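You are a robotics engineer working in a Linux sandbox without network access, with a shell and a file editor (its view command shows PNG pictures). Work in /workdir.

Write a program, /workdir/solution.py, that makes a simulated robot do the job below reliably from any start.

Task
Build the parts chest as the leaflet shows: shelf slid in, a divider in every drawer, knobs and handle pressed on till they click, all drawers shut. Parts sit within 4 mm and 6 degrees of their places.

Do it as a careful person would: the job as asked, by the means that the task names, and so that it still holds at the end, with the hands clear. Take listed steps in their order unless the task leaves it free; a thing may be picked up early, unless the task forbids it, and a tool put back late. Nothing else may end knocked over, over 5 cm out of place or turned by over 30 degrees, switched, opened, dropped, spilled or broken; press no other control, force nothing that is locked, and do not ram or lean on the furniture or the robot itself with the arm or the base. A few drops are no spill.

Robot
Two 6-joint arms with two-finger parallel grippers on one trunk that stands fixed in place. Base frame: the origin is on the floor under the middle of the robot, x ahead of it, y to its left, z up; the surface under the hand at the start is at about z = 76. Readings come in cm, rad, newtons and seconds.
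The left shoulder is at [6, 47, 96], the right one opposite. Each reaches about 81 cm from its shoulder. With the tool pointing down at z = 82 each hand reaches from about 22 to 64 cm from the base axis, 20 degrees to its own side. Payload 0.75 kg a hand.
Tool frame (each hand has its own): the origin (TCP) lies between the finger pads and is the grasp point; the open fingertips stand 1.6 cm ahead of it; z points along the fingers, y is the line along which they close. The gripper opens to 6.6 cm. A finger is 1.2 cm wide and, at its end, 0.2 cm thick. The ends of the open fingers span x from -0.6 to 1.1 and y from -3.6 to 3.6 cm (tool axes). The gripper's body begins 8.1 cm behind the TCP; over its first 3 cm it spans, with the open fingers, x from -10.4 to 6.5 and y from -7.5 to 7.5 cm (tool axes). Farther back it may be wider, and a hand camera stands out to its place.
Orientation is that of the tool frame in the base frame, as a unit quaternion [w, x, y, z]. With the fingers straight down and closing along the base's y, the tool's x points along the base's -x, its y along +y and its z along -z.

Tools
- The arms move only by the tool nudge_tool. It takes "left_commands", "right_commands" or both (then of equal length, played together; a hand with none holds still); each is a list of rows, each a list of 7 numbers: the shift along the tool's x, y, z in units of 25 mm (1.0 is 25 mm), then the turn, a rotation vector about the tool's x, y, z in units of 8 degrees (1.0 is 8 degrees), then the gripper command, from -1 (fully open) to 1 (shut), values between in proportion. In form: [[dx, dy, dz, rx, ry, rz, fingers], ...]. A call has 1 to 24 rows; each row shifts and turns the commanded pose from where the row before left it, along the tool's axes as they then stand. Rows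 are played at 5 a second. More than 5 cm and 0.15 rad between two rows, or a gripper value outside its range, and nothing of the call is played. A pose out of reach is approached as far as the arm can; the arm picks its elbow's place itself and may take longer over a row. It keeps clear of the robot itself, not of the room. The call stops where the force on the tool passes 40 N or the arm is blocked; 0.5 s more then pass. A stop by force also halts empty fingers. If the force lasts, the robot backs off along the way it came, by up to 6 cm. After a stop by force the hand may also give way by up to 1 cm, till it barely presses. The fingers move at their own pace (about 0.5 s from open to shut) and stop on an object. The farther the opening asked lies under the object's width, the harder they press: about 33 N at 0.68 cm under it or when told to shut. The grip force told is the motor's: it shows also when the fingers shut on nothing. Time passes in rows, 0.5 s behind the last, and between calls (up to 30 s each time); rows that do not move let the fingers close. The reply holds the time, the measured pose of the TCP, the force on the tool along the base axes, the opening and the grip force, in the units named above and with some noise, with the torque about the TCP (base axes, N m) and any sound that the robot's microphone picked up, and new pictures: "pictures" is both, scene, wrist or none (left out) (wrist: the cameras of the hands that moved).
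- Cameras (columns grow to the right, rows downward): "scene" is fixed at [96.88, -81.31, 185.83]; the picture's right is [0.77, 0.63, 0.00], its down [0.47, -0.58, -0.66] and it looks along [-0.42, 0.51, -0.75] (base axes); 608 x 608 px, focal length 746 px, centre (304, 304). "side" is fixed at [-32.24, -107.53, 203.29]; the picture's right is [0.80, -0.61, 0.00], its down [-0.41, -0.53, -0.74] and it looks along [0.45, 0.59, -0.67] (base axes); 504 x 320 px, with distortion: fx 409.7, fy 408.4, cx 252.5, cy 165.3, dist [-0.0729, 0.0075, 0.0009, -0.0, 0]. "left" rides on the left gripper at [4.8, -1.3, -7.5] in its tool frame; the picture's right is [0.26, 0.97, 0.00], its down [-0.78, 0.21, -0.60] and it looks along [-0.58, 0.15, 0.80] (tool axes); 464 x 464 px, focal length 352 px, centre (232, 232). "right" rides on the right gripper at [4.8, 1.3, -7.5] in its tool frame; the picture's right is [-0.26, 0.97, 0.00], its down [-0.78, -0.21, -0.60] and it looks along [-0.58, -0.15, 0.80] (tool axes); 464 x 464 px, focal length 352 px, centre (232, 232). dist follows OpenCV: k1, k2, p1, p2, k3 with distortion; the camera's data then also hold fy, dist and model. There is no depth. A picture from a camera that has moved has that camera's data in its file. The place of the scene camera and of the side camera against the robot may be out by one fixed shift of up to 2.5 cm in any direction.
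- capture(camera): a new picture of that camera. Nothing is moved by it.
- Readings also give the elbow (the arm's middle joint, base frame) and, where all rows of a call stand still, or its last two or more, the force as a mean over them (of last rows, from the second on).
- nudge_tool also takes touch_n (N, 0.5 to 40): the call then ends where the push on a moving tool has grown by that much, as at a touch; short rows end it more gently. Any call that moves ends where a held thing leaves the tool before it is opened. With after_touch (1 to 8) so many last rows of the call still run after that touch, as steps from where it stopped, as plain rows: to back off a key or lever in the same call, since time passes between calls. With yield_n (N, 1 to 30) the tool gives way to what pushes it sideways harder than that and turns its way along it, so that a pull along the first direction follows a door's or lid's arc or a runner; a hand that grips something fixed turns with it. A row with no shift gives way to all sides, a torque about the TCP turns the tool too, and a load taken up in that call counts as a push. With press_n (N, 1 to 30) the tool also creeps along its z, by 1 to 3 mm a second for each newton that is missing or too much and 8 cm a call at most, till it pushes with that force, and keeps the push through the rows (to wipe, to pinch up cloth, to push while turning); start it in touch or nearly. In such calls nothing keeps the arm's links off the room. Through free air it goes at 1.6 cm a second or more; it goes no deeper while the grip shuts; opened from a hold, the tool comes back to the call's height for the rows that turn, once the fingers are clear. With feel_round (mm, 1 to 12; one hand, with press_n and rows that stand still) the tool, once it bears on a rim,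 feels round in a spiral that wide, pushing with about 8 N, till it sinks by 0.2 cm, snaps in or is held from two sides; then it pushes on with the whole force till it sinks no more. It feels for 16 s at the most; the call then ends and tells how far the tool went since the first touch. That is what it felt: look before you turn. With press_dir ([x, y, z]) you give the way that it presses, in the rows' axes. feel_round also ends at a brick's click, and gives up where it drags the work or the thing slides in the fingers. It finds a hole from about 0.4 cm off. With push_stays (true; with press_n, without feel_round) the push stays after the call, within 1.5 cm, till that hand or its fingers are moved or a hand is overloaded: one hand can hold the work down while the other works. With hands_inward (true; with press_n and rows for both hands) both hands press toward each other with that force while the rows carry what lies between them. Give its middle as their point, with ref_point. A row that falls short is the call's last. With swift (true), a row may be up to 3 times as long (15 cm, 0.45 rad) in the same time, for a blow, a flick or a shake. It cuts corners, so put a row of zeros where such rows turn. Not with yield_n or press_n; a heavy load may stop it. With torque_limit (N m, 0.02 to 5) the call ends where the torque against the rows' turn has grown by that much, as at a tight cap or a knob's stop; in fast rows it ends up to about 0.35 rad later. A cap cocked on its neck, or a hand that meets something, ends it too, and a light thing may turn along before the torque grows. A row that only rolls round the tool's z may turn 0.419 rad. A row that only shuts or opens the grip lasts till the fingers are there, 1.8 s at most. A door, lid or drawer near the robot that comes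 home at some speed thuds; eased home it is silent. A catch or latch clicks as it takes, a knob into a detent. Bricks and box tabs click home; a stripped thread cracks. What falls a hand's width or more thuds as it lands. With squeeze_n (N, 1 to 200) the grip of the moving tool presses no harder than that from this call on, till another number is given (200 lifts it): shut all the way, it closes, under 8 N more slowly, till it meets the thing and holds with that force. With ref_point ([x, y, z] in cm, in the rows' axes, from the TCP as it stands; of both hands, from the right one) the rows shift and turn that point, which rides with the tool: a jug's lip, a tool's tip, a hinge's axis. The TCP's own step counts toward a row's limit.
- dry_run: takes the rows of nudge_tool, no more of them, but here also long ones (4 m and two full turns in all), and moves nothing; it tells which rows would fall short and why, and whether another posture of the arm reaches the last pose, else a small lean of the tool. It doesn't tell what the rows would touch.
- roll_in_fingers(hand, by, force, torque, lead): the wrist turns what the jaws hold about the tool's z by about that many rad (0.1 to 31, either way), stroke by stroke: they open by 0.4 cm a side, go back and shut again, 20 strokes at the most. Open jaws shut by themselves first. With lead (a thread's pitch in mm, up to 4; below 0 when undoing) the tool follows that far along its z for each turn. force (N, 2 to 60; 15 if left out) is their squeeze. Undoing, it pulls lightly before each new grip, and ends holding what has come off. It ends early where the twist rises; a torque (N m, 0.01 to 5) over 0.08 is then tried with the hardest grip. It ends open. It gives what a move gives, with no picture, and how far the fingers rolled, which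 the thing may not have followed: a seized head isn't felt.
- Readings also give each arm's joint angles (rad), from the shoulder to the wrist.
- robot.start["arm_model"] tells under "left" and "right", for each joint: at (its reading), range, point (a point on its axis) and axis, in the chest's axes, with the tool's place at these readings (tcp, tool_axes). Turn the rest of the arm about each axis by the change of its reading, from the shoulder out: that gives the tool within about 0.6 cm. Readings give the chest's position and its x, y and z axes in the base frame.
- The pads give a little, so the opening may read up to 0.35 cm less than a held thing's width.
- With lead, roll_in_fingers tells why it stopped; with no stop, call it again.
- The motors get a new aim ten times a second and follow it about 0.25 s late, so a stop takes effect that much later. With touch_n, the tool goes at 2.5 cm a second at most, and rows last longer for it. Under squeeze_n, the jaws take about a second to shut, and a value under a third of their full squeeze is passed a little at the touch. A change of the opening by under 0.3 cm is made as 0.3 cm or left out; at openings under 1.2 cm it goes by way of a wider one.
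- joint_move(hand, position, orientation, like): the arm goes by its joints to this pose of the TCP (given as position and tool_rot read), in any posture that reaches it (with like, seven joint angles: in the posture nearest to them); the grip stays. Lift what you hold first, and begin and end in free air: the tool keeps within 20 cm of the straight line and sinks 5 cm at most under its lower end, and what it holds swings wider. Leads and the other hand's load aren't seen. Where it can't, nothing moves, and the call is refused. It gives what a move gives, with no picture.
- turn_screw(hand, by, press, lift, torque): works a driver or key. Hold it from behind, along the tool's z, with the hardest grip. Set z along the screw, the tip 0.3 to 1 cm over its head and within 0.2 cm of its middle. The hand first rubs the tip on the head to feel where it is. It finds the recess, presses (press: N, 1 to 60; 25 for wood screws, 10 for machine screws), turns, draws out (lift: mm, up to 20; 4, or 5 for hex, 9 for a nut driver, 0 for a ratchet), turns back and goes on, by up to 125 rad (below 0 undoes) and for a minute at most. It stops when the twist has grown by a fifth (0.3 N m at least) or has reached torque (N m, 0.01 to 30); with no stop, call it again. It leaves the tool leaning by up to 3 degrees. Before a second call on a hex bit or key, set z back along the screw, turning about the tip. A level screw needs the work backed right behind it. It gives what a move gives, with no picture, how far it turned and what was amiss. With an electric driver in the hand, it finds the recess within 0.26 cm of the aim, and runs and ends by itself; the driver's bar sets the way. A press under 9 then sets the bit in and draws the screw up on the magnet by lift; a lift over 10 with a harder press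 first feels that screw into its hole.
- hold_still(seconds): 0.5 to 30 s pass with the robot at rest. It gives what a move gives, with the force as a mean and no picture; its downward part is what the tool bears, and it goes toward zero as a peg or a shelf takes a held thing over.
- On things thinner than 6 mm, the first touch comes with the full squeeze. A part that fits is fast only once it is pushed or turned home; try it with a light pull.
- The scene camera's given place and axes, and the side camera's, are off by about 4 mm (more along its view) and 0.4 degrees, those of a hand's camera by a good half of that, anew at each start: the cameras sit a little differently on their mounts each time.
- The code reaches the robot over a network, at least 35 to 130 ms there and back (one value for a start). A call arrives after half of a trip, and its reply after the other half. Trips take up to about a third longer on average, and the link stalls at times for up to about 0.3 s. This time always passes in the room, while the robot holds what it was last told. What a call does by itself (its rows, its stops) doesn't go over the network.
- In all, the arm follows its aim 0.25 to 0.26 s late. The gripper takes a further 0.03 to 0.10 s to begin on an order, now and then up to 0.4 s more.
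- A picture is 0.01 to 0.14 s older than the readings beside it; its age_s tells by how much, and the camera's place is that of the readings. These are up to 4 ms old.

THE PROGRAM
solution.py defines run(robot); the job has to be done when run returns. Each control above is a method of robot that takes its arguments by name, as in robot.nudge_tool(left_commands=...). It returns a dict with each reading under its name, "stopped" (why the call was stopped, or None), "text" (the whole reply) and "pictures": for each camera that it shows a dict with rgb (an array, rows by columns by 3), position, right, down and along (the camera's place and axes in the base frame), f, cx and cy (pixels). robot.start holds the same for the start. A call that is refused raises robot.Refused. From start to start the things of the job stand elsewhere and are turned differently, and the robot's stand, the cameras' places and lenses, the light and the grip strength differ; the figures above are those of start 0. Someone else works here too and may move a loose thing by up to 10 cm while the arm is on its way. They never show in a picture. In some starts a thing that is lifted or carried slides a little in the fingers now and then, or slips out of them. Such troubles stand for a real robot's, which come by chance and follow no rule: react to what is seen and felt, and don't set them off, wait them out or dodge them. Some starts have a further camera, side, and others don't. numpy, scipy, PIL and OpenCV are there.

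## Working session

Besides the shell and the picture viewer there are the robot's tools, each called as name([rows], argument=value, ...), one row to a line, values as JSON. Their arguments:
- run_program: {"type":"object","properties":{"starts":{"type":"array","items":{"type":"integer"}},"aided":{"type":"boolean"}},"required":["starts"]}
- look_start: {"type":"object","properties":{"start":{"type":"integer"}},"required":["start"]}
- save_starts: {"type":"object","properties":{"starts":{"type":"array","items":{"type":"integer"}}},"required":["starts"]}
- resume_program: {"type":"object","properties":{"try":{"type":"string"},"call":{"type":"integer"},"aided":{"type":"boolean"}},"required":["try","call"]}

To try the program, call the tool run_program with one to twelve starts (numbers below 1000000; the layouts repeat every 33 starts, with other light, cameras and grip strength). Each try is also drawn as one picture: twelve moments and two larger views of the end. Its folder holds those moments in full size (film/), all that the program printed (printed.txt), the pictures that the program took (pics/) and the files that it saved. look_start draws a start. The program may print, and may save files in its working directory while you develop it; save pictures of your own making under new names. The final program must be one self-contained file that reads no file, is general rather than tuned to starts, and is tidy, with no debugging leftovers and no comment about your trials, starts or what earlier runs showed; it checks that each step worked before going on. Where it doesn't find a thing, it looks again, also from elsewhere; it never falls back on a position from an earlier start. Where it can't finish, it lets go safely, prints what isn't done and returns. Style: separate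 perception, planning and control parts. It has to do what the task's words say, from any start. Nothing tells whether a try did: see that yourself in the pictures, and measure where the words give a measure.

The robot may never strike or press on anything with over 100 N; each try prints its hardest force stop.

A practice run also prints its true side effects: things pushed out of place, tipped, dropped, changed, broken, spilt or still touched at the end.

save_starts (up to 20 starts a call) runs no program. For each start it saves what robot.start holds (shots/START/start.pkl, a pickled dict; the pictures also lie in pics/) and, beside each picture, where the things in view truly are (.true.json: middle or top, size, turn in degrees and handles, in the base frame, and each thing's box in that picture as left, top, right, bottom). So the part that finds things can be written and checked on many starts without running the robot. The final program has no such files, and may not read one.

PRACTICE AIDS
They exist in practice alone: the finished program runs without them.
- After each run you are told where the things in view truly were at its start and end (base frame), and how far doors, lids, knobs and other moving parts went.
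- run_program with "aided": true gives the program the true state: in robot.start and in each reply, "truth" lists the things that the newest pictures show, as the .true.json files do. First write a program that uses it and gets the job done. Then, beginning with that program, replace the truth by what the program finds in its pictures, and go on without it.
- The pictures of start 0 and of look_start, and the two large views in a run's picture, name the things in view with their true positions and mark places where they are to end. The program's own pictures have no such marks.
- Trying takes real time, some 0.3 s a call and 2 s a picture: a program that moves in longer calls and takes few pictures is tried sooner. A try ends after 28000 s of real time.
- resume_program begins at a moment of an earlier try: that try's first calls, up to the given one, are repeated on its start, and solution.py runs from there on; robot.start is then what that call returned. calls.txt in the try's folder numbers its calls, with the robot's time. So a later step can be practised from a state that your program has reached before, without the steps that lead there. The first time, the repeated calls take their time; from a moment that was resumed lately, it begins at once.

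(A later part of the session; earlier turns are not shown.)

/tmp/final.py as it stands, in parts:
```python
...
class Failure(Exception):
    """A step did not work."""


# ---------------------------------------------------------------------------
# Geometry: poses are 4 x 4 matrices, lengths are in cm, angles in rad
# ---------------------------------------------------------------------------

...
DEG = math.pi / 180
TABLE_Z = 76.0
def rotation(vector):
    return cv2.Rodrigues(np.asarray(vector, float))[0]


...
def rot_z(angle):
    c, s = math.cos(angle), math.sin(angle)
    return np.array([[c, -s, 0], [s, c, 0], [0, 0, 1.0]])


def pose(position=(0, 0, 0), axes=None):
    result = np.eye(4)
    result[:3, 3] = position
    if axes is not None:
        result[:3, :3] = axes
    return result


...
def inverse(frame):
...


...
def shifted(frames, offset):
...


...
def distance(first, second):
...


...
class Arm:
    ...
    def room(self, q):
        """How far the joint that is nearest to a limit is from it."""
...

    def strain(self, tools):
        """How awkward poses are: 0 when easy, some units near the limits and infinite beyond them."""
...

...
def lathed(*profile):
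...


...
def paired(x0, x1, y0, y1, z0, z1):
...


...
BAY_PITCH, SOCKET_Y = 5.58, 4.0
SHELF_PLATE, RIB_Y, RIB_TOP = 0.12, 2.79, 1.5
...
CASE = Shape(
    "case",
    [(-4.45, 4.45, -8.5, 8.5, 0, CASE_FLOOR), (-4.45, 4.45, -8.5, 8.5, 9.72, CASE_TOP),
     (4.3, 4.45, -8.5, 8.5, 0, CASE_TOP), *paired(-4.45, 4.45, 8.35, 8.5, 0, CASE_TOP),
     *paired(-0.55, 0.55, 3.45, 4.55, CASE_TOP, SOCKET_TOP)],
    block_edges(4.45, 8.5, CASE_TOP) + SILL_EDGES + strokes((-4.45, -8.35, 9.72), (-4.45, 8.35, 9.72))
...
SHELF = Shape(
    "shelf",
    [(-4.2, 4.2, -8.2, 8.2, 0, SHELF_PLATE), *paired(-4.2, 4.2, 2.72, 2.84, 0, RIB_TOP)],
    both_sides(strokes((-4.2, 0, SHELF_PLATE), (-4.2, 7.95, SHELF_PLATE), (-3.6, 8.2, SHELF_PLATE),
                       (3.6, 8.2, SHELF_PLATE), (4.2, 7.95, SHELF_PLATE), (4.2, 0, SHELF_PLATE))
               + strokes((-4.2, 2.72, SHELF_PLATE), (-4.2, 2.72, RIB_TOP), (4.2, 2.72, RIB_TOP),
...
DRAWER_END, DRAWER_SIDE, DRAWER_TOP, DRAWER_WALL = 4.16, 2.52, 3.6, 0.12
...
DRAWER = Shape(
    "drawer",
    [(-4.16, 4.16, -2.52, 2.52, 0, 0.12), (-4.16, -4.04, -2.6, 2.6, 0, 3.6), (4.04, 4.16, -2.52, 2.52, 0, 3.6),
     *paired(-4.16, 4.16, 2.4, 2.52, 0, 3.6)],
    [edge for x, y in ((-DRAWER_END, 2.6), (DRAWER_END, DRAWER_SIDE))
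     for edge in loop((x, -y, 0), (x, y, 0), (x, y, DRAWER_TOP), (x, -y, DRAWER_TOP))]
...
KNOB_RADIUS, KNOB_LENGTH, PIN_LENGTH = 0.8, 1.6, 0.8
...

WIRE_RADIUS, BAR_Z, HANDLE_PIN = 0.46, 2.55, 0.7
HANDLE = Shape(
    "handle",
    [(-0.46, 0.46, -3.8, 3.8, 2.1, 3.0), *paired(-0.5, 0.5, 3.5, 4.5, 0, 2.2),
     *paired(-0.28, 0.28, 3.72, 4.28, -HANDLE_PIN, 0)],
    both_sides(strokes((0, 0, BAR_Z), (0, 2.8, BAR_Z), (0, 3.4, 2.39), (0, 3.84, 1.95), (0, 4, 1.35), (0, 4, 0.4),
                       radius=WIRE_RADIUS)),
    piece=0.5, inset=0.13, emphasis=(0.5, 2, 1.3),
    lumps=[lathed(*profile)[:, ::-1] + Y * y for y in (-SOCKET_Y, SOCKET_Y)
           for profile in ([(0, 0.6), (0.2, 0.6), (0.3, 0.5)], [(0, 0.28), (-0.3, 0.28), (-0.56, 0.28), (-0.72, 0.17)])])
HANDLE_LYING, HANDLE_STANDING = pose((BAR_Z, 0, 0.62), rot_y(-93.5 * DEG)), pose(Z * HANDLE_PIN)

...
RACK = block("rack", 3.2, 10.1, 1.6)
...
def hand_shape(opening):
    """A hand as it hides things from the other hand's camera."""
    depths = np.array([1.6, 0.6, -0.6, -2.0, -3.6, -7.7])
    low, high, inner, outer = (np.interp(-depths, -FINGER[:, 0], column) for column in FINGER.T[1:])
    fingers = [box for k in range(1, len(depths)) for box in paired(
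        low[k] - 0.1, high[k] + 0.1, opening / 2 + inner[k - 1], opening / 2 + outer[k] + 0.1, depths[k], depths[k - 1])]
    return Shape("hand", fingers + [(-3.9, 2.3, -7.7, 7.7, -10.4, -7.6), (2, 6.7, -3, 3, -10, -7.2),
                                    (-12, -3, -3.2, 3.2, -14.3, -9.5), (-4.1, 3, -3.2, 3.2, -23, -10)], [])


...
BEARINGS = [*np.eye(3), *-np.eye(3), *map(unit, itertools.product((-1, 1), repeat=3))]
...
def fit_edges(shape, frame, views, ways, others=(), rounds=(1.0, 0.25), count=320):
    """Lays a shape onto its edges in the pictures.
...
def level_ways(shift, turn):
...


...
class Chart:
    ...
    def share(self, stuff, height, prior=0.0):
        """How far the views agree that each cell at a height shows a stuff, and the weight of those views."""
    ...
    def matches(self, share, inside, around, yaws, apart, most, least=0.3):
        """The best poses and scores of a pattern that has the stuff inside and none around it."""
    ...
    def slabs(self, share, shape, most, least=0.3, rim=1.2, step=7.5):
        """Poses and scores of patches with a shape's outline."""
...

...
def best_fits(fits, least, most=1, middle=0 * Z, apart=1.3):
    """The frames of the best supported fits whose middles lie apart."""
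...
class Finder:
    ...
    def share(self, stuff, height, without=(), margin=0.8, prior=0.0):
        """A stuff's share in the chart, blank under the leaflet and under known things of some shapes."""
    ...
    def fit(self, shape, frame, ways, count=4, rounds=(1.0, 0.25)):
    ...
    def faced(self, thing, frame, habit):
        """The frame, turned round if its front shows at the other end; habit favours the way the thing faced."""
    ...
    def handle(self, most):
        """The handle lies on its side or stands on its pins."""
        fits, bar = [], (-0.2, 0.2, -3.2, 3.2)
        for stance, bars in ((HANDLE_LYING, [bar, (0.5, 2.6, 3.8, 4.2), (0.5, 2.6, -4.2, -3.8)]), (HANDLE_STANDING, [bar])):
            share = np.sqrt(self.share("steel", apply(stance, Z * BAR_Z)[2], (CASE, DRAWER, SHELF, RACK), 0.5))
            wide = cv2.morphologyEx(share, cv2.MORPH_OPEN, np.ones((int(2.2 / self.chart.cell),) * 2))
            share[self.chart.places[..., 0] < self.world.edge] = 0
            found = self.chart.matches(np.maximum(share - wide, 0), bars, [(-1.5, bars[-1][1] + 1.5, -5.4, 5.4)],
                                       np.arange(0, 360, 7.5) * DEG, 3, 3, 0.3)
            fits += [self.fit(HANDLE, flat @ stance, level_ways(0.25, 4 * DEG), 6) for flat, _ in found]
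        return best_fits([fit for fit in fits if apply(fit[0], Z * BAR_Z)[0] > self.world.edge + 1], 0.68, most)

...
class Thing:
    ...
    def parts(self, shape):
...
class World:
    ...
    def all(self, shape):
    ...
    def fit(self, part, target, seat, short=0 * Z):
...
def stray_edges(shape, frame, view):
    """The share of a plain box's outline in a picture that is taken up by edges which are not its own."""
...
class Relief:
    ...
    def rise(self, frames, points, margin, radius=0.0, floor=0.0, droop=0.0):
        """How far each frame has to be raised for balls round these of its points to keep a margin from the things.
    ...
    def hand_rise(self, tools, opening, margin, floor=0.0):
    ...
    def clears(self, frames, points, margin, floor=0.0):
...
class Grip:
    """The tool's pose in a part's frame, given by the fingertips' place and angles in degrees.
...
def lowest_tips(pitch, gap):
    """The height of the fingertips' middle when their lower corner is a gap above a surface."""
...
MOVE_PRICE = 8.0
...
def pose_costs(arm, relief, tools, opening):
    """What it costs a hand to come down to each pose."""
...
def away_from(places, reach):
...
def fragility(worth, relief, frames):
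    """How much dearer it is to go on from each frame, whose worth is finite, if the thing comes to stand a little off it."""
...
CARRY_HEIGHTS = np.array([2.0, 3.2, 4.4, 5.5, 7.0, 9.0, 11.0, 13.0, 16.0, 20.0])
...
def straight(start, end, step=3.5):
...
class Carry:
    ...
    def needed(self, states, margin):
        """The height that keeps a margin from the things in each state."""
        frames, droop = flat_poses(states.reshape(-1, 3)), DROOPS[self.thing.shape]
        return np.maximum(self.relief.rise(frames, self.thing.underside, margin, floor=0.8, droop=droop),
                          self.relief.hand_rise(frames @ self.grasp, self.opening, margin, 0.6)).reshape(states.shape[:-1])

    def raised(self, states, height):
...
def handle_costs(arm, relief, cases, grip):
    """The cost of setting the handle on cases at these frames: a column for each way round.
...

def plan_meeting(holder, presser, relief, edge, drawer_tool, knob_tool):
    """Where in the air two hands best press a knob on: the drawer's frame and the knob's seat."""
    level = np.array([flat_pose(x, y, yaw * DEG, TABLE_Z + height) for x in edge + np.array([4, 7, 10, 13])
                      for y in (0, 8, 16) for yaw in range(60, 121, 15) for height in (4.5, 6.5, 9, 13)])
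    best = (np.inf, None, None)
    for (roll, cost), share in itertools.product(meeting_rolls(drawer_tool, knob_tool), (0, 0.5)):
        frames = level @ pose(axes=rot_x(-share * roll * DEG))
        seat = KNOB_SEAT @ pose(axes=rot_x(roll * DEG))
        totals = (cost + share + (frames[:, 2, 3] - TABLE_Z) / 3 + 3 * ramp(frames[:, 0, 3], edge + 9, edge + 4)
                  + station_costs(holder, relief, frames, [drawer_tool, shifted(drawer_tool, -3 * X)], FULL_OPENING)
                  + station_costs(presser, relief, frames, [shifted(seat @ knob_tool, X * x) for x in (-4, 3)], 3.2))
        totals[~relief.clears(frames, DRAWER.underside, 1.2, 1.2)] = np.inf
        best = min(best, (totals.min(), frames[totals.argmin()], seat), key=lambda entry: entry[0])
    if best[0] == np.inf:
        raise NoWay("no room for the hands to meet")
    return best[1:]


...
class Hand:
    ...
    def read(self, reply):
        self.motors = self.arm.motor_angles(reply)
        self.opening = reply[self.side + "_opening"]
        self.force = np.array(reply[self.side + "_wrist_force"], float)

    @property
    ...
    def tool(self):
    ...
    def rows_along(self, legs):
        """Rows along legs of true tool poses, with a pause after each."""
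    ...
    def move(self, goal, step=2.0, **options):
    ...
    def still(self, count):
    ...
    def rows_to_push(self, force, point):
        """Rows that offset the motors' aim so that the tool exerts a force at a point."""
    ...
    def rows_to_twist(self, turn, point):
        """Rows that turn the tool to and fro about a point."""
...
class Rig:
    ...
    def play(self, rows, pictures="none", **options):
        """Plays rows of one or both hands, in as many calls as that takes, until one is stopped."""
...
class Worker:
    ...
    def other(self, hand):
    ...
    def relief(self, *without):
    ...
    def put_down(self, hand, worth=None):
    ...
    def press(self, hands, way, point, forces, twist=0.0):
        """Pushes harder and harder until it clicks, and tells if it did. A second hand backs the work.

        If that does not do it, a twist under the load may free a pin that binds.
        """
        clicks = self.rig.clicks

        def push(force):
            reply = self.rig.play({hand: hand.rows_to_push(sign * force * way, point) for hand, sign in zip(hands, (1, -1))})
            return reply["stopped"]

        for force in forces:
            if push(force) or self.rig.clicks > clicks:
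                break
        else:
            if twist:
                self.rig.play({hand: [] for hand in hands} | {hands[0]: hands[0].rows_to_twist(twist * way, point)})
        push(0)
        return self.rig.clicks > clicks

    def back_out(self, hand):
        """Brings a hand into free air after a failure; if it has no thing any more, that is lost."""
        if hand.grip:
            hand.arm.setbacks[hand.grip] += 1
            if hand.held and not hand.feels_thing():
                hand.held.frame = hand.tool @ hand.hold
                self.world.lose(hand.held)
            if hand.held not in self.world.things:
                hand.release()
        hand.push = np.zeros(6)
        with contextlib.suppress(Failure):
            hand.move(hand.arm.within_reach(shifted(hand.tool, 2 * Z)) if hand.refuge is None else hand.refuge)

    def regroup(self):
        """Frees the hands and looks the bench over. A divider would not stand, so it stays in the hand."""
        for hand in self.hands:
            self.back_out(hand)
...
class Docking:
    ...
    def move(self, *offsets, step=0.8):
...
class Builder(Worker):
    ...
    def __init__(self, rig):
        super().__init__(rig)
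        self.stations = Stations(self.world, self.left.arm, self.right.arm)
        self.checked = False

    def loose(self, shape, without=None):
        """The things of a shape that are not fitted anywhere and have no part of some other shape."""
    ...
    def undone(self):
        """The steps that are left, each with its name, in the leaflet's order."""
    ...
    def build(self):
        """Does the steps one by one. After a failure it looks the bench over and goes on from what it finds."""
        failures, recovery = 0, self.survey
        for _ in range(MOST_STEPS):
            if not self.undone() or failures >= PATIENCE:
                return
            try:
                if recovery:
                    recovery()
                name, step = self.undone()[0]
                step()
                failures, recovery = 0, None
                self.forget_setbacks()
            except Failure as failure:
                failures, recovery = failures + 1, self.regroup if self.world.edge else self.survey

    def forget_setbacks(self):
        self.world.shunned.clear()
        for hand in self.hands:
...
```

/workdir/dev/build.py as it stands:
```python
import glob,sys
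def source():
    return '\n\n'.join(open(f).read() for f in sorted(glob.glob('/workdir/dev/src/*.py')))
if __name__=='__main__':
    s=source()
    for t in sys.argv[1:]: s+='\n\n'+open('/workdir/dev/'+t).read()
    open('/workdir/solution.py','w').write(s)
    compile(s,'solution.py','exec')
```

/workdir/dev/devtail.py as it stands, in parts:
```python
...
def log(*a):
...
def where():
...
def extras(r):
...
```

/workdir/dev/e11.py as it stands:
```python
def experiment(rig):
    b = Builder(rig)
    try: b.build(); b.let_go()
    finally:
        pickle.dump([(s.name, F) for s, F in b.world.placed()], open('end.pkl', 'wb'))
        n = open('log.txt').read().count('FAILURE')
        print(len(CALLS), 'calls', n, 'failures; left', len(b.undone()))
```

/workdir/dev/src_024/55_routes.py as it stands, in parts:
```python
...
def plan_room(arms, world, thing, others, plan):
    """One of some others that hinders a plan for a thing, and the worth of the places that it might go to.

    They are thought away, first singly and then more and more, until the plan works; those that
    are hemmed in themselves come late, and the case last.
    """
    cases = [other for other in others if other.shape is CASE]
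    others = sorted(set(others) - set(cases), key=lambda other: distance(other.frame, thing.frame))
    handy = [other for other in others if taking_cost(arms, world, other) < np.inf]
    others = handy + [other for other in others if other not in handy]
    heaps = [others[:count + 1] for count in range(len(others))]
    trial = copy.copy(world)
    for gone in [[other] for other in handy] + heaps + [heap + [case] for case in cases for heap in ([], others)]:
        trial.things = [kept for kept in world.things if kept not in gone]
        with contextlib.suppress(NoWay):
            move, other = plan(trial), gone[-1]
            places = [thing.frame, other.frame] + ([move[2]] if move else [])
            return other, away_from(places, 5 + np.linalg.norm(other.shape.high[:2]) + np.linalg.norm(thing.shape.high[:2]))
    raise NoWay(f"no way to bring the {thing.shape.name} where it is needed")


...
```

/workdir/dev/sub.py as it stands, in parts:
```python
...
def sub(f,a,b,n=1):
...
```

```bash
cd /workdir/dev; cat src/58*; sleep 300; cat /tmp/s0 /tmp/s1 | cut -c1-150 | grep -v " ok "; cat /tmp/s0 /tmp/s1 | wc -l; pgrep -f sim.py
```

```text
# ---------------------------------------------------------------------------
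# Planning: where things have to stand for each step, and which hand takes them how
# ---------------------------------------------------------------------------

STORE_Y, WATCHED_Y = 17.0, -15.0
# How the case may creep over the bench while the drawers are pushed in
CREEPS = [pose(2.5 * X, rot_z(yaw * DEG)) for yaw in (-7, 3)]
WAYS_IN = {SHELF: X, DRAWER: X, DIVIDER: -Z, HANDLE: -Z}


def finite_ways(arm, grips, costs):
    return [(arm, grip, cost) for grip, cost in zip(grips, costs) if cost < np.inf]


def push_poses(part, push):
    """Tool poses on a part's target: to look at the part from, to start pushing at and to end at."""
    short = distance(part.frame, part.seat)
    start, end = (shifted(part.seat @ push.approach, -WAYS_IN[part.shape] * back) for back in (short + 0.6, -0.3))
    return hovering(shifted(start, -WAYS_IN[part.shape] * 1.2)), start, end


def push_costs(ways, part, relief, targets):
    """The cost of pushing a part home: a row for each frame of its target and a column for each way (arm, push)."""
    return np.stack([station_costs(arm, relief, targets, push_poses(part, push), 1.0)
                     + push.price(arm) for arm, push in ways], 1)


class Stations:
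    """The costs of the places at which the steps may be done, and the ways (arm, grip, cost of going on) to do them.

    The right arm fits the shelf, the dividers and the knobs; the left one holds the drawers and slides them in.
    """

    def __init__(self, world, left, right):
        self.world, self.left, self.right = world, left, right
        self.reaches = {}

    def hindered(self, relief, cases, margin):
        """For each frame of the case, the number of other parts from which it alone keeps the hands."""
        counts = np.zeros(len(cases))
        for thing in [thing for thing in relief.things if thing.shape in PARTS]:
            key = thing, thing.frame.tobytes()
            if key not in self.reaches:
                bare = Relief(self.world, *[other for other in self.world.things if other.shape in PARTS])
                self.reaches[key] = reaching_points((self.left, self.right), bare, thing)
            if self.reaches[key]:
                counts += in_the_way(cases, self.reaches[key], margin)
        return counts

    @property
    def handle_grips(self):
        return BAR_GRIPS if any(handle.frame[2, 2] > 0.5 for handle in self.world.all(HANDLE)) else LEG_GRIPS

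    def case_for_handle(self, relief, frames):
        arms = (self.left, self.right)
        setting = np.min([handle_costs(arm, relief, frames, grip) for arm in arms for grip in self.handle_grips], (0, 2))
        pushing = np.min([arm.strain(frames @ shifted(HANDLE_SEAT @ push.approach, 4 * Z)) + push.cost
                          for arm in arms for push in PUSHES[HANDLE] if push.yaw == 0], axis=0)
        return 0.7 * setting + 0.3 * pushing

    def filling_costs(self, relief, frames):
        costs = 1.5 * np.max([slide_costs(self.left, relief, frames, DRAWER, [bay], DRAWER_GRIPS[5:6])[:, 0]
                              for bay in BAYS[:3:2]], axis=0)
        good = np.flatnonzero(costs < np.inf)
        costs[good] += self.case_for_handle(relief, frames[good])
        costs[good[~relief.clears(frames[good], CASE.underside, 0.2, -1.0)]] = np.inf
        return costs

    def case_for_drawers(self, relief, frames):
        """Once filled the case stays, so all parts have to be within reach, and the handle has to be set on there."""
        costs = self.filling_costs(relief, frames)
        good = np.flatnonzero(costs < np.inf)
        cases = frames[good]
        costs[good] += np.sum([np.clip(self.filling_costs(relief, cases @ creep) - costs[good], 0, 20) / 3
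                               for creep in CREEPS], axis=0)
        for handle in self.world.all(HANDLE):
            costs[good] += 12 * ramp(np.linalg.norm(cases[:, :2, 3] - handle.frame[:2, 3], axis=1), 19, 13)
        costs[good] += np.where(self.hindered(relief, cases, 0.4) > 0, np.inf, 5 * self.hindered(relief, cases, 1.3))
        return costs

    def case_for_shelf(self, relief, frames):
        """The left hand has to be able to look into the case's front."""
        costs = 1.5 * slide_costs(self.right, relief, frames, SHELF, [SHELF_SEAT], SHELF_GRIPS[3:5]).max(1)
        costs[(frames[:, 1, 3] < WATCHED_Y) | (frames[:, 1, 0] > 0.6)] = np.inf
        good = np.flatnonzero(costs < np.inf)
        costs[good] += np.minimum(self.case_for_drawers(relief, frames[good]), MOVE_PRICE)
        costs[good] += 1.5 * MOVE_PRICE * np.sqrt(self.hindered(relief, frames[good], 1.0))
        return costs

    def shelf_ways(self, relief, case):
        costs = slide_costs(self.right, relief, case.frame[None], SHELF, twins(SHELF_SEAT), SHELF_GRIPS)[0]
        return finite_ways(self.right, SHELF_GRIPS, costs)

    def dividing_costs(self, ways, relief, drawers):
        costs = np.stack([divider_costs(arm, relief, drawers, grip).min(1) + cost for arm, grip, cost in ways], 1)
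        return np.where(drawers[:, 1:2, 3] > WATCHED_Y, costs, np.inf)

    def stored(self, ways):
        return lambda relief, frames: readiness(ways, relief, frames) + 2 * MOVE_PRICE * (frames[:, 1, 3] < STORE_Y)

    @property
    def holding_ways(self):
        """A drawer that gets its knob is held at its back, best with the camera looking at its front."""
        return [(self.left, grip, 10.0 * (grip.yaw == 0)) for grip in DRAWER_GRIPS
                if grip.tips[0] > 2 and grip.tips[2] < 2 and grip.pitch in (-20, 42)]

    @property
    def knob_ways(self):
        return [(self.right, grip, (grip.pitch - 22) / 6) for grip in KNOB_GRIPS if grip.yaw == 0 and grip.pitch >= 20]

    @property
    def sliding_ways(self):
        return [(self.left, grip, 0.0) for grip in DRAWER_GRIPS[5:7]]

    def bay_ways(self, relief, case, bay):
        costs = slide_costs(self.left, relief, case.frame[None], DRAWER, [bay], SLIDING_GRIPS)[0]
        return finite_ways(self.left, SLIDING_GRIPS, costs)

    def handle_ways(self, relief, case):
        grips = LEG_GRIPS + BAR_GRIPS * (self.handle_grips is BAR_GRIPS)
        return [way for arm in (self.left, self.right) for way in finite_ways(
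            arm, grips, [handle_costs(arm, relief, case.frame[None], grip).min() for grip in grips])]

    def readiest(self, things, worth):
        """The thing that stands best for a step, or else the one that is easiest to move."""
        def rank(thing):
            moving = 2 * MOVE_PRICE + taking_cost((self.left, self.right), self.world, thing) + thing.frame[1, 3] / 20
            return min(worth(Relief(self.world, thing), thing.frame[None])[0], moving) + 3 * thing.setbacks
        return min(things, key=rank)
31
15680
15682
```

```bash
cd /workdir/dev; cat /tmp/s0 /tmp/s1 | cut -c1-150 | grep -v " ok "; cat /tmp/s0 /tmp/s1 | wc -l; for f in src/*; do awk -v f=${f:4:2} 'length>120 && !/log\(/ {print f": "$0}' $f; done; cat sub.py
```

```text
31
25:            for profile in ([(0, 0.6), (0.2, 0.6), (0.3, 0.5)], [(0, 0.28), (-0.3, 0.28), (-0.56, 0.28), (-0.72, 0.17)])])
25:         low[k] - 0.1, high[k] + 0.1, opening / 2 + inner[k - 1], opening / 2 + outer[k] + 0.1, depths[k], depths[k - 1])]
40:     wider = [fit_edges(shape, shifted(frame, 3.5 * spreads * bearing @ axes), views, ways, others) for bearing in BEARINGS]
40:     """A thing between the pads may slide along them and swivel on them. The handle also rolls on the rod that they hold."""
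45:         if support > least and count >= 12 and all(distance(frame @ pose(middle), other @ pose(middle)) > apart for other in frames):
45:         found = self.chart.matches(share, [(0, 7, -20.5, 20.5)], [(-4, 7, -25, 25)], np.arange(-30, 31, 3) * DEG, 30, most)
45:         starts = [pose(Z * 0.2), pose(Z * 1.6)] + [pose(Z * height, rotation(sign * tilt * DEG * axis)) for sign in (1, -1)
45:         for stance, bars in ((HANDLE_LYING, [bar, (0.5, 2.6, 3.8, 4.2), (0.5, 2.6, -4.2, -3.8)]), (HANDLE_STANDING, [bar])):
45:         return [self.fit(shape, flat, level_ways(0.3, 2 * DEG))[0] for flat, _ in self.chart.slabs(share, shape, 1, step=4)]
45:         foreign = (share + chart.share("glare", 0.0)[0] < 0.3) & (weight > 0.2) & (chart.places[..., 0] > self.world.edge + 8)
47:             thing.frame = finder.faced(thing, frame, 6) if thing.shape in (CASE, DRAWER) and not thing.parts(SHELF) else frame
48:     inside = cv2.fillConvexPoly(np.zeros_like(view.clear), cv2.convexHull(np.clip(corners, -9000, 9000).astype(np.int32)), 1)
48:         fits = [(fitted, support - max(0.0, stray_edges(thing.look, fitted, view) - 0.1), count) for fitted, support, count in fits]
48:     return float((part.seat - inverse(frame) @ fitted)[:3, 3] @ way) if support > (0.78 if part.shape is HANDLE else 0.55) and count >= 8 else None
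50:         return TABLE_Z + radius + np.max(np.where(heights > 0, heights + margin + droop, floor) - points[..., 2], axis=1)
52:     return Grip(middle + ahead + Z * (lowest_tips(pitch, gap) - KNOB_RADIUS), yaw, pitch, 1.6, opening, cost, slack=slack)
52: LYING_GRIPS = ([Grip((0, y, lowest_tips(pitch, 0.05)), yaw, pitch, 0.93, 2.4, abs(y) / 2 + pitch / 20, resting=HANDLE_LYING)
52: PUSHES = {SHELF: [Grip((-4.7, y, -0.4), 0, pitch, 0, 0, abs(pitch - 36) / 10) for y in (-RIB_Y, RIB_Y) for pitch in (36, 45)],
55:     """A thing is not put down where a hand could only just take it again, and rather where it can come straight down."""
55:     """Frames at which a thing can rest in some stances on the bare bench, and a cost for tight, far or hindering ones."""
55:     """How much dearer it is to go on from each frame, whose worth is finite, if the thing comes to stand a little off it."""
55:             totals += np.minimum(fragility(worth, relief, spots), np.inf if thing.shape is CASE else 3 * MOVE_PRICE)[:, None]
55:             return other, away_from([thing.frame, other.frame] + ([move[2]] if move else []), 5 + thing.radius + other.radius)
56:         tools = [pose(start[:3, 3] + share * (end - start)[:3, 3], rot_z(share * angle) @ rotation(share * tilt) @ start[:3, :3])
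56:             free &= relief.clears(tools, load, margin, min(margin, 0.3 + margin / 3)) & (tools[:, 0, 3] > brink * (margin > 1))
56:                     yield [straight(start, up)] * (up is not start), [middle], [straight(over, goal)] * (over is not goal)
56:                           self.relief.hand_rise(frames @ self.grasp, self.opening, margin, 0.6)).reshape(states.shape[:-1])
56:         levels = CARRY_HEIGHTS[np.searchsorted(CARRY_HEIGHTS[:-1], np.max([needs[:-2], needs[1:-1], needs[2:]], axis=0))]
56:             joints[~allowed | (needs(margin) > heights) | (self.arm.room(joints) < 0.03) | (joints[..., 4] < 0.12)] = np.nan
57:     return np.stack([np.maximum(pose_costs(arm, relief, tools, grip.opening), arm.strain(shifted(tools, Z * (DRAWER_TOP + 2))))
58:         setting = np.min([handle_costs(arm, relief, frames, grip) for arm in arms for grip in self.handle_grips], (0, 2))
60:         reply = self.rig.play({self: self.still(2)}, press_n=9, feel_round=4, press_dir=[*map(float, way @ self.tool[:3, :3])])
70:             reply = self.rig.play({hand: hand.rows_to_push(sign * force * way, point) for hand, sign in zip(hands, (1, -1))})
70:                     self.rig.play({hand: hand.rows_along([straight(hand.tool, shifted(hand.tool, -12 * Z), 0.5)])}, touch_n=6)
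80:         for_holding, for_pressing = (functools.partial(readiness, ways) for ways in (stations.holding_ways, stations.knob_ways))
80:         frame, seat = plan_meeting(holder.arm, presser.arm, self.relief(drawer), self.world.edge, grip.pose, presser.grip.pose)
80:     print("Not done: " + ", ".join(f"{name} ({count})" for name, count in left.items()) if left else "The chest is built.")
import glob
def sub(f,a,b,n=1):
    f=glob.glob(f'/workdir/dev/src/{f}*')[0] if f.isdigit() else '/workdir/dev/'+f
    s=open(f).read(); assert a in s,(f,a); open(f,'w').write(s.replace(a,b,n))
```

```bash
cd /workdir/dev; cp -r src src_pre_tidy; cat > ed.py <<'E'
from sub import sub
sub('25', """    lumps=[lathed(*profile)[:, ::-1] + Y * y for y in (-SOCKET_Y, SOCKET_Y)
           for profile in ([(0, 0.6), (0.2, 0.6), (0.3, 0.5)], [(0, 0.28), (-0.3, 0.28), (-0.56, 0.28), (-0.72, 0.17)])])
""", """    lumps=[lump[:, ::-1] + Y * y for y in (-SOCKET_Y, SOCKET_Y) for lump in (COLLAR, PIN)])
""")
sub('25', """WIRE_RADIUS, BAR_Z, HANDLE_PIN = 0.46, 2.55, 0.7
""", """WIRE_RADIUS, BAR_Z, HANDLE_PIN = 0.46, 2.55, 0.7
COLLAR, PIN = lathed((0, 0.6), (0.2, 0.6), (0.3, 0.5)), lathed((0, 0.28), (-0.3, 0.28), (-0.56, 0.28), (-0.72, 0.17))
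""")
sub('25', """    fingers = [box for k in range(1, len(depths)) for box in paired(
        low[k] - 0.1, high[k] + 0.1, opening / 2 + inner[k - 1], opening / 2 + outer[k] + 0.1, depths[k], depths[k - 1])]
""", """    fingers = [box for k in range(1, len(depths))
               for box in paired(low[k] - 0.1, high[k] + 0.1, opening / 2 + inner[k - 1], opening / 2 + outer[k] + 0.1,
                                 depths[k], depths[k - 1])]
""")
sub('40', """    wider = [fit_edges(shape, shifted(frame, 3.5 * spreads * bearing @ axes), views, ways, others) for bearing in BEARINGS]
""", """    wider = [fit_edges(shape, shifted(frame, 3.5 * spreads * bearing @ axes), views, ways, others)
             for bearing in BEARINGS]
""")
sub('40', '''"""A thing between the pads may slide along them and swivel on them. The handle also rolls on the rod that they hold."""''',
 '''"""A thing between the pads may slide along them and swivel on them. The handle's rod also rolls between them."""''')
sub('45', """        if support > least and count >= 12 and all(distance(frame @ pose(middle), other @ pose(middle)) > apart for other in frames):
""", """        alone = all(distance(frame @ pose(middle), other @ pose(middle)) > apart for other in frames)
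        if support > least and count >= 12 and alone:
""")
sub('45', """        found = self.chart.matches(share, [(0, 7, -20.5, 20.5)], [(-4, 7, -25, 25)], np.arange(-30, 31, 3) * DEG, 30, most)
""", """        yaws = np.arange(-30, 31, 3) * DEG
        found = self.chart.matches(share, [(0, 7, -20.5, 20.5)], [(-4, 7, -25, 25)], yaws, 30, most)
""")
sub('45', """        starts = [pose(Z * 0.2), pose(Z * 1.6)] + [pose(Z * height, rotation(sign * tilt * DEG * axis)) for sign in (1, -1)
                                                  for height, tilt, axis in ((0.9, 11, Y), (1.5, 20, Y), (1.0, 7, X))]
        return best_fits([self.fit(SHELF, flat @ start, ways, rounds=(1.0, 0.5, 0.2)) for start in starts for flat, _ in
                          self.chart.slabs(self.share("steel", 1.2, (CASE, DRAWER, RACK)), SHELF, most)], 0.55)
""", """        starts = [pose(Z * 0.2), pose(Z * 1.6)]
        starts += [pose(Z * height, rotation(sign * tilt * DEG * axis))
                   for sign in (1, -1) for height, tilt, axis in ((0.9, 11, Y), (1.5, 20, Y), (1.0, 7, X))]
        found = self.chart.slabs(self.share("steel", 1.2, (CASE, DRAWER, RACK)), SHELF, most)
        return best_fits([self.fit(SHELF, flat @ start, ways, rounds=(1.0, 0.5, 0.2))
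                          for start in starts for flat, _ in found], 0.55)
""")
sub('45', """        fits, bar = [], (-0.2, 0.2, -3.2, 3.2)
        for stance, bars in ((HANDLE_LYING, [bar, (0.5, 2.6, 3.8, 4.2), (0.5, 2.6, -4.2, -3.8)]), (HANDLE_STANDING, [bar])):
""", """        fits, bar, legs = [], [(-0.2, 0.2, -3.2, 3.2)], [(0.5, 2.6, 3.8, 4.2), (0.5, 2.6, -4.2, -3.8)]
        for stance, bars in ((HANDLE_LYING, bar + legs), (HANDLE_STANDING, bar)):
""")
sub('45', """        return [self.fit(shape, flat, level_ways(0.3, 2 * DEG))[0] for flat, _ in self.chart.slabs(share, shape, 1, step=4)]
""", """        found = self.chart.slabs(share, shape, 1, step=4)
        return [self.fit(shape, flat, level_ways(0.3, 2 * DEG))[0] for flat, _ in found]
""")
sub('45', """        foreign = (share + chart.share("glare", 0.0)[0] < 0.3) & (weight > 0.2) & (chart.places[..., 0] > self.world.edge + 8)
""", """        foreign = (share + chart.share("glare", 0.0)[0] < 0.3) & (weight > 0.2)
        foreign &= chart.places[..., 0] > self.world.edge + 8
""")
sub('47', """            thing.frame = finder.faced(thing, frame, 6) if thing.shape in (CASE, DRAWER) and not thing.parts(SHELF) else frame
""", """            doubtful = thing.shape in (CASE, DRAWER) and not thing.parts(SHELF)
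            thing.frame = finder.faced(thing, frame, 6) if doubtful else frame
""")
sub('48', """    inside = cv2.fillConvexPoly(np.zeros_like(view.clear), cv2.convexHull(np.clip(corners, -9000, 9000).astype(np.int32)), 1)
""", """    outline = cv2.convexHull(np.clip(corners, -9000, 9000).astype(np.int32))
    inside = cv2.fillConvexPoly(np.zeros_like(view.clear), outline, 1)
""")
sub('48', """        fits = [(fitted, support - max(0.0, stray_edges(thing.look, fitted, view) - 0.1), count) for fitted, support, count in fits]
""", """        fits = [(fitted, support - max(0.0, stray_edges(thing.look, fitted, view) - 0.1), count)
                for fitted, support, count in fits]
""")
sub('48', """    return float((part.seat - inverse(frame) @ fitted)[:3, 3] @ way) if support > (0.78 if part.shape is HANDLE else 0.55) and count >= 8 else None
""", """    shows = support > (0.78 if part.shape is HANDLE else 0.55) and count >= 8
    return float((part.seat - inverse(frame) @ fitted)[:3, 3] @ way) if shows else None
""")
sub('50', """        return TABLE_Z + radius + np.max(np.where(heights > 0, heights + margin + droop, floor) - points[..., 2], axis=1)
""", """        needed = np.where(heights > 0, heights + margin + droop, floor)
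        return TABLE_Z + radius + np.max(needed - points[..., 2], axis=1)
""")
sub('52', """    return Grip(middle + ahead + Z * (lowest_tips(pitch, gap) - KNOB_RADIUS), yaw, pitch, 1.6, opening, cost, slack=slack)
""", """    tips = middle + ahead + Z * (lowest_tips(pitch, gap) - KNOB_RADIUS)
    return Grip(tips, yaw, pitch, KNOB_RADIUS * 2, opening, cost, slack=slack)
""")
sub('52', """LYING_GRIPS = ([Grip((0, y, lowest_tips(pitch, 0.05)), yaw, pitch, 0.93, 2.4, abs(y) / 2 + pitch / 20, resting=HANDLE_LYING)
""", """LYING_GRIPS = ([Grip((0, y, lowest_tips(pitch, 0.05)), yaw, pitch, 0.93, 2.4, abs(y) / 2 + pitch / 20,
                     resting=HANDLE_LYING)
""")
sub('52', """PUSHES = {SHELF: [Grip((-4.7, y, -0.4), 0, pitch, 0, 0, abs(pitch - 36) / 10) for y in (-RIB_Y, RIB_Y) for pitch in (36, 45)],
""", """PUSHES = {SHELF: [Grip((-4.7, y, -0.4), 0, pitch, 0, 0, abs(pitch - 36) / 10)
                  for y in (-RIB_Y, RIB_Y) for pitch in (36, 45)],
""")
sub('55', '''"""A thing is not put down where a hand could only just take it again, and rather where it can come straight down."""''',
 '''"""A thing is not put where a hand could only just take it again, and rather where it can come straight down."""''')
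sub('55', '''"""Frames at which a thing can rest in some stances on the bare bench, and a cost for tight, far or hindering ones."""''',
 '''"""Frames at which a thing can rest in some stances on the bare bench; tight, far or hindering ones cost more."""''')
sub('55', '''"""How much dearer it is to go on from each frame, whose worth is finite, if the thing comes to stand a little off it."""''',
 '''"""How much dearer it is to go on from each frame of finite worth if the thing comes to stand a little off it."""''')
sub('55', """            totals += np.minimum(fragility(worth, relief, spots), np.inf if thing.shape is CASE else 3 * MOVE_PRICE)[:, None]
""", """            most = np.inf if thing.shape is CASE else 3 * MOVE_PRICE
            totals += np.minimum(fragility(worth, relief, spots), most)[:, None]
""")
sub('55', """            return other, away_from([thing.frame, other.frame] + ([move[2]] if move else []), 5 + thing.radius + other.radius)
""", """            places = [thing.frame, other.frame] + ([move[2]] if move else [])
            return other, away_from(places, 5 + thing.radius + other.radius)
""")
sub('56', """        tools = [pose(start[:3, 3] + share * (end - start)[:3, 3], rot_z(share * angle) @ rotation(share * tilt) @ start[:3, :3])
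""", """        tools = [pose(start[:3, 3] + share * (end - start)[:3, 3],
                      rot_z(share * angle) @ rotation(share * tilt) @ start[:3, :3])
""")
sub('56', """            free &= relief.clears(tools, load, margin, min(margin, 0.3 + margin / 3)) & (tools[:, 0, 3] > brink * (margin > 1))
""", """            free &= relief.clears(tools, load, margin, min(margin, 0.3 + margin / 3))
            free &= tools[:, 0, 3] > brink * (margin > 1)
""")
sub('56', """                    yield [straight(start, up)] * (up is not start), [middle], [straight(over, goal)] * (over is not goal)
""", """                    yield ([straight(start, up)] * (up is not start), [middle],
                           [straight(over, goal)] * (over is not goal))
""")
sub('56', """        return np.maximum(self.relief.rise(frames, self.thing.underside, margin, floor=0.8, droop=droop),
                          self.relief.hand_rise(frames @ self.grasp, self.opening, margin, 0.6)).reshape(states.shape[:-1])
""", """        heights = np.maximum(self.relief.rise(frames, self.thing.underside, margin, floor=0.8, droop=droop),
                             self.relief.hand_rise(frames @ self.grasp, self.opening, margin, 0.6))
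        return heights.reshape(states.shape[:-1])
""")
sub('56', """        levels = CARRY_HEIGHTS[np.searchsorted(CARRY_HEIGHTS[:-1], np.max([needs[:-2], needs[1:-1], needs[2:]], axis=0))]
""", """        needs = np.max([needs[:-2], needs[1:-1], needs[2:]], axis=0)
        levels = CARRY_HEIGHTS[np.searchsorted(CARRY_HEIGHTS[:-1], needs)]
""")
sub('56', """            joints[~allowed | (needs(margin) > heights) | (self.arm.room(joints) < 0.03) | (joints[..., 4] < 0.12)] = np.nan
""", """            strained = (self.arm.room(joints) < 0.03) | (joints[..., 4] < 0.12)
            joints[~allowed | (needs(margin) > heights) | strained] = np.nan
""")
sub('57', """    return np.stack([np.maximum(pose_costs(arm, relief, tools, grip.opening), arm.strain(shifted(tools, Z * (DRAWER_TOP + 2))))
""", """    return np.stack([np.maximum(pose_costs(arm, relief, tools, grip.opening),
                                arm.strain(shifted(tools, Z * (DRAWER_TOP + 2))))
""")
sub('58', """        setting = np.min([handle_costs(arm, relief, frames, grip) for arm in arms for grip in self.handle_grips], (0, 2))
""", """        setting = np.min([handle_costs(arm, relief, frames, grip)
                          for arm in arms for grip in self.handle_grips], axis=(0, 2))
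""")
sub('60', """        reply = self.rig.play({self: self.still(2)}, press_n=9, feel_round=4, press_dir=[*map(float, way @ self.tool[:3, :3])])
        log("FEEL", extras(reply))
""", """        direction = [*map(float, way @ self.tool[:3, :3])]
        self.rig.play({self: self.still(2)}, press_n=9, feel_round=4, press_dir=direction)
        log("FEEL", extras(self.rig.robot.last))
""")
sub('60', """        self.force = np.array(reply[self.side + "_wrist_force"], float)
""", "")
sub('70', """            reply = self.rig.play({hand: hand.rows_to_push(sign * force * way, point) for hand, sign in zip(hands, (1, -1))})
            log("PUSH", force, hands[0].tool[:3, 3], hands[0].force, extras(reply))
""", """            reply = self.rig.play({hand: hand.rows_to_push(sign * force * way, point)
                                   for hand, sign in zip(hands, (1, -1))})
            log("PUSH", force, hands[0].tool[:3, 3], reply.get(hands[0].side + "_wrist_force"), extras(reply))
""")
sub('70', """                self.rig.play({hand: [] for hand in hands} | {hands[0]: hands[0].rows_to_twist(twist * way, point)})
""", """                self.rig.play({hand: hand.rows_to_twist(twist * way, point) if hand is hands[0] else []
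                               for hand in hands})
""")
sub('70', """                    self.rig.play({hand: hand.rows_along([straight(hand.tool, shifted(hand.tool, -12 * Z), 0.5)])}, touch_n=6)
""", """                    lowering = straight(hand.tool, shifted(hand.tool, -12 * Z), 0.5)
                    self.rig.play({hand: hand.rows_along([lowering])}, touch_n=6)
""")
sub('80', """        for_holding, for_pressing = (functools.partial(readiness, ways) for ways in (stations.holding_ways, stations.knob_ways))
""", """        for_holding = functools.partial(readiness, stations.holding_ways)
        for_pressing = functools.partial(readiness, stations.knob_ways)
""")
sub('80', """        frame, seat = plan_meeting(holder.arm, presser.arm, self.relief(drawer), self.world.edge, grip.pose, presser.grip.pose)
""", """        frame, seat = plan_meeting(holder.arm, presser.arm, self.relief(drawer), grip.pose, presser.grip.pose)
""")
sub('57', """def plan_meeting(holder, presser, relief, edge, drawer_tool, knob_tool):
    \"\"\"Where in the air two hands best press a knob on: the drawer's frame and the knob's seat.\"\"\"
""", """def plan_meeting(holder, presser, relief, drawer_tool, knob_tool):
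    \"\"\"Where in the air two hands best press a knob on: the drawer's frame and the knob's seat.\"\"\"
    edge = relief.edge
""")
sub('80', """        self.checked = False

    def loose""", """        self.checked, self.trouble = False, None

    def loose""")
sub('80', """                name, step = self.undone()[0]
                log("=====", name)
                step()
                failures, recovery = 0, None
                self.forget_setbacks()
            except Failure as failure:
                log("FAILURE", failure, where())
                failures, recovery = failures + 1, self.regroup if self.world.edge else self.survey
""", """                _, step = self.undone()[0]
                log("=====", _)
                step()
                failures, recovery = 0, None
                self.forget_setbacks()
            except MISHAPS as mishap:
                log("FAILURE", mishap, where(), "" if isinstance(mishap, Failure) else "NUMERIC")
                failures, self.trouble = failures + 1, mishap
                recovery = self.regroup if self.world.edge else self.survey
""")
sub('80', """    print("Not done: " + ", ".join(f"{name} ({count})" for name, count in left.items()) if left else "The chest is built.")
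""", """    if left:
        print("Not done:", ", ".join(f"{name} ({count})" for name, count in left.items()))
        print("Last trouble:", builder.trouble)
    else:
        print("The chest is built.")
""")
sub('00', '''    """A step did not work."""
''', '''    """A step did not work."""


# A fit or a plan whose numbers degenerate counts as a failed step, too
MISHAPS = (Failure, ValueError, cv2.error)
''')
sub('70', """            with contextlib.suppress(Failure):
                self.back_out(hand)
                if hand.held:
                    self.put_down(hand)
            with contextlib.suppress(Failure):
""", """            with contextlib.suppress(*MISHAPS):
                self.back_out(hand)
                if hand.held:
                    self.put_down(hand)
            with contextlib.suppress(*MISHAPS):
""")
E
python3 ed.py; python3 final.py; grep -n "\.force\|plan_meeting" sim.py devtail.py t_*.py | cut -c1-140; cat /tmp/s0 /tmp/s1 | wc -l;  cat /tmp/s0 /tmp/s1 | cut -c1-150 | grep -v " ok "
```

```text
unused local worth {'relief'}
unused []
undefined set()
lines 3317 over 120: 0 max 120
devtail.py:58:    log(tag, h.side, 'p', h.tool[:3, 3], 'aim', h.arm.forward(h.aim + h.arm.offsets + h.sag)[:3, 3], 'F', h.force, 'open', h.o
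32
```

```bash
cd /workdir/dev; sleep 45; cat /tmp/s0 /tmp/s1 | wc -l;  cat /tmp/s0 /tmp/s1 | cut -c1-150 | grep -v " ok "; tail -n 3 /tmp/s0 | cut -c1-150; pgrep -f sim.py; (timeout 300 python3 sim.py 3:4 a > /tmp/t0 2>&1 & timeout 300 python3 sim.py 27:28 b > /tmp/t1 2>&1; wait); cat /tmp/t0 /tmp/t1 | cut -c1-200; python3 build.py devtail.py e11.py; cp -r src src_029; df -h /workdir | tail -1
```

```text
33
13 dra25 kno9 cas2 she1 han2 div6 66s 785 ok room2 way2 lifts 2,2 H[4, 5, 22, 0, 0] E[0, 1]  
14 she1 dra27 div6 kno7 han2 cas1 54s 759 ok room1 way0 lifts 2 H[3, 11, 18, 0, 1] E[0, 2]  
15 she1 dra24 div6 kno11 cas1 han2 48s 766 ok room0 way0 lifts 2 H[3, 1, 13, 9, 4] E[0, 1]  
3 dra25 cas3 kno9 han2 she1 div6 63s 773 ok room0 way3 lifts 2,2,2 H[1, 2, 16, 4, 8] E[0, 0]  
27 she1 dra24 div6 kno8 cas1 han2 50s 720 ok room0 way0 lifts 2 H[3, 4, 23, 0, 0] E[0, 0]  
/dev/vda        252G   22G   60G  27% /
```

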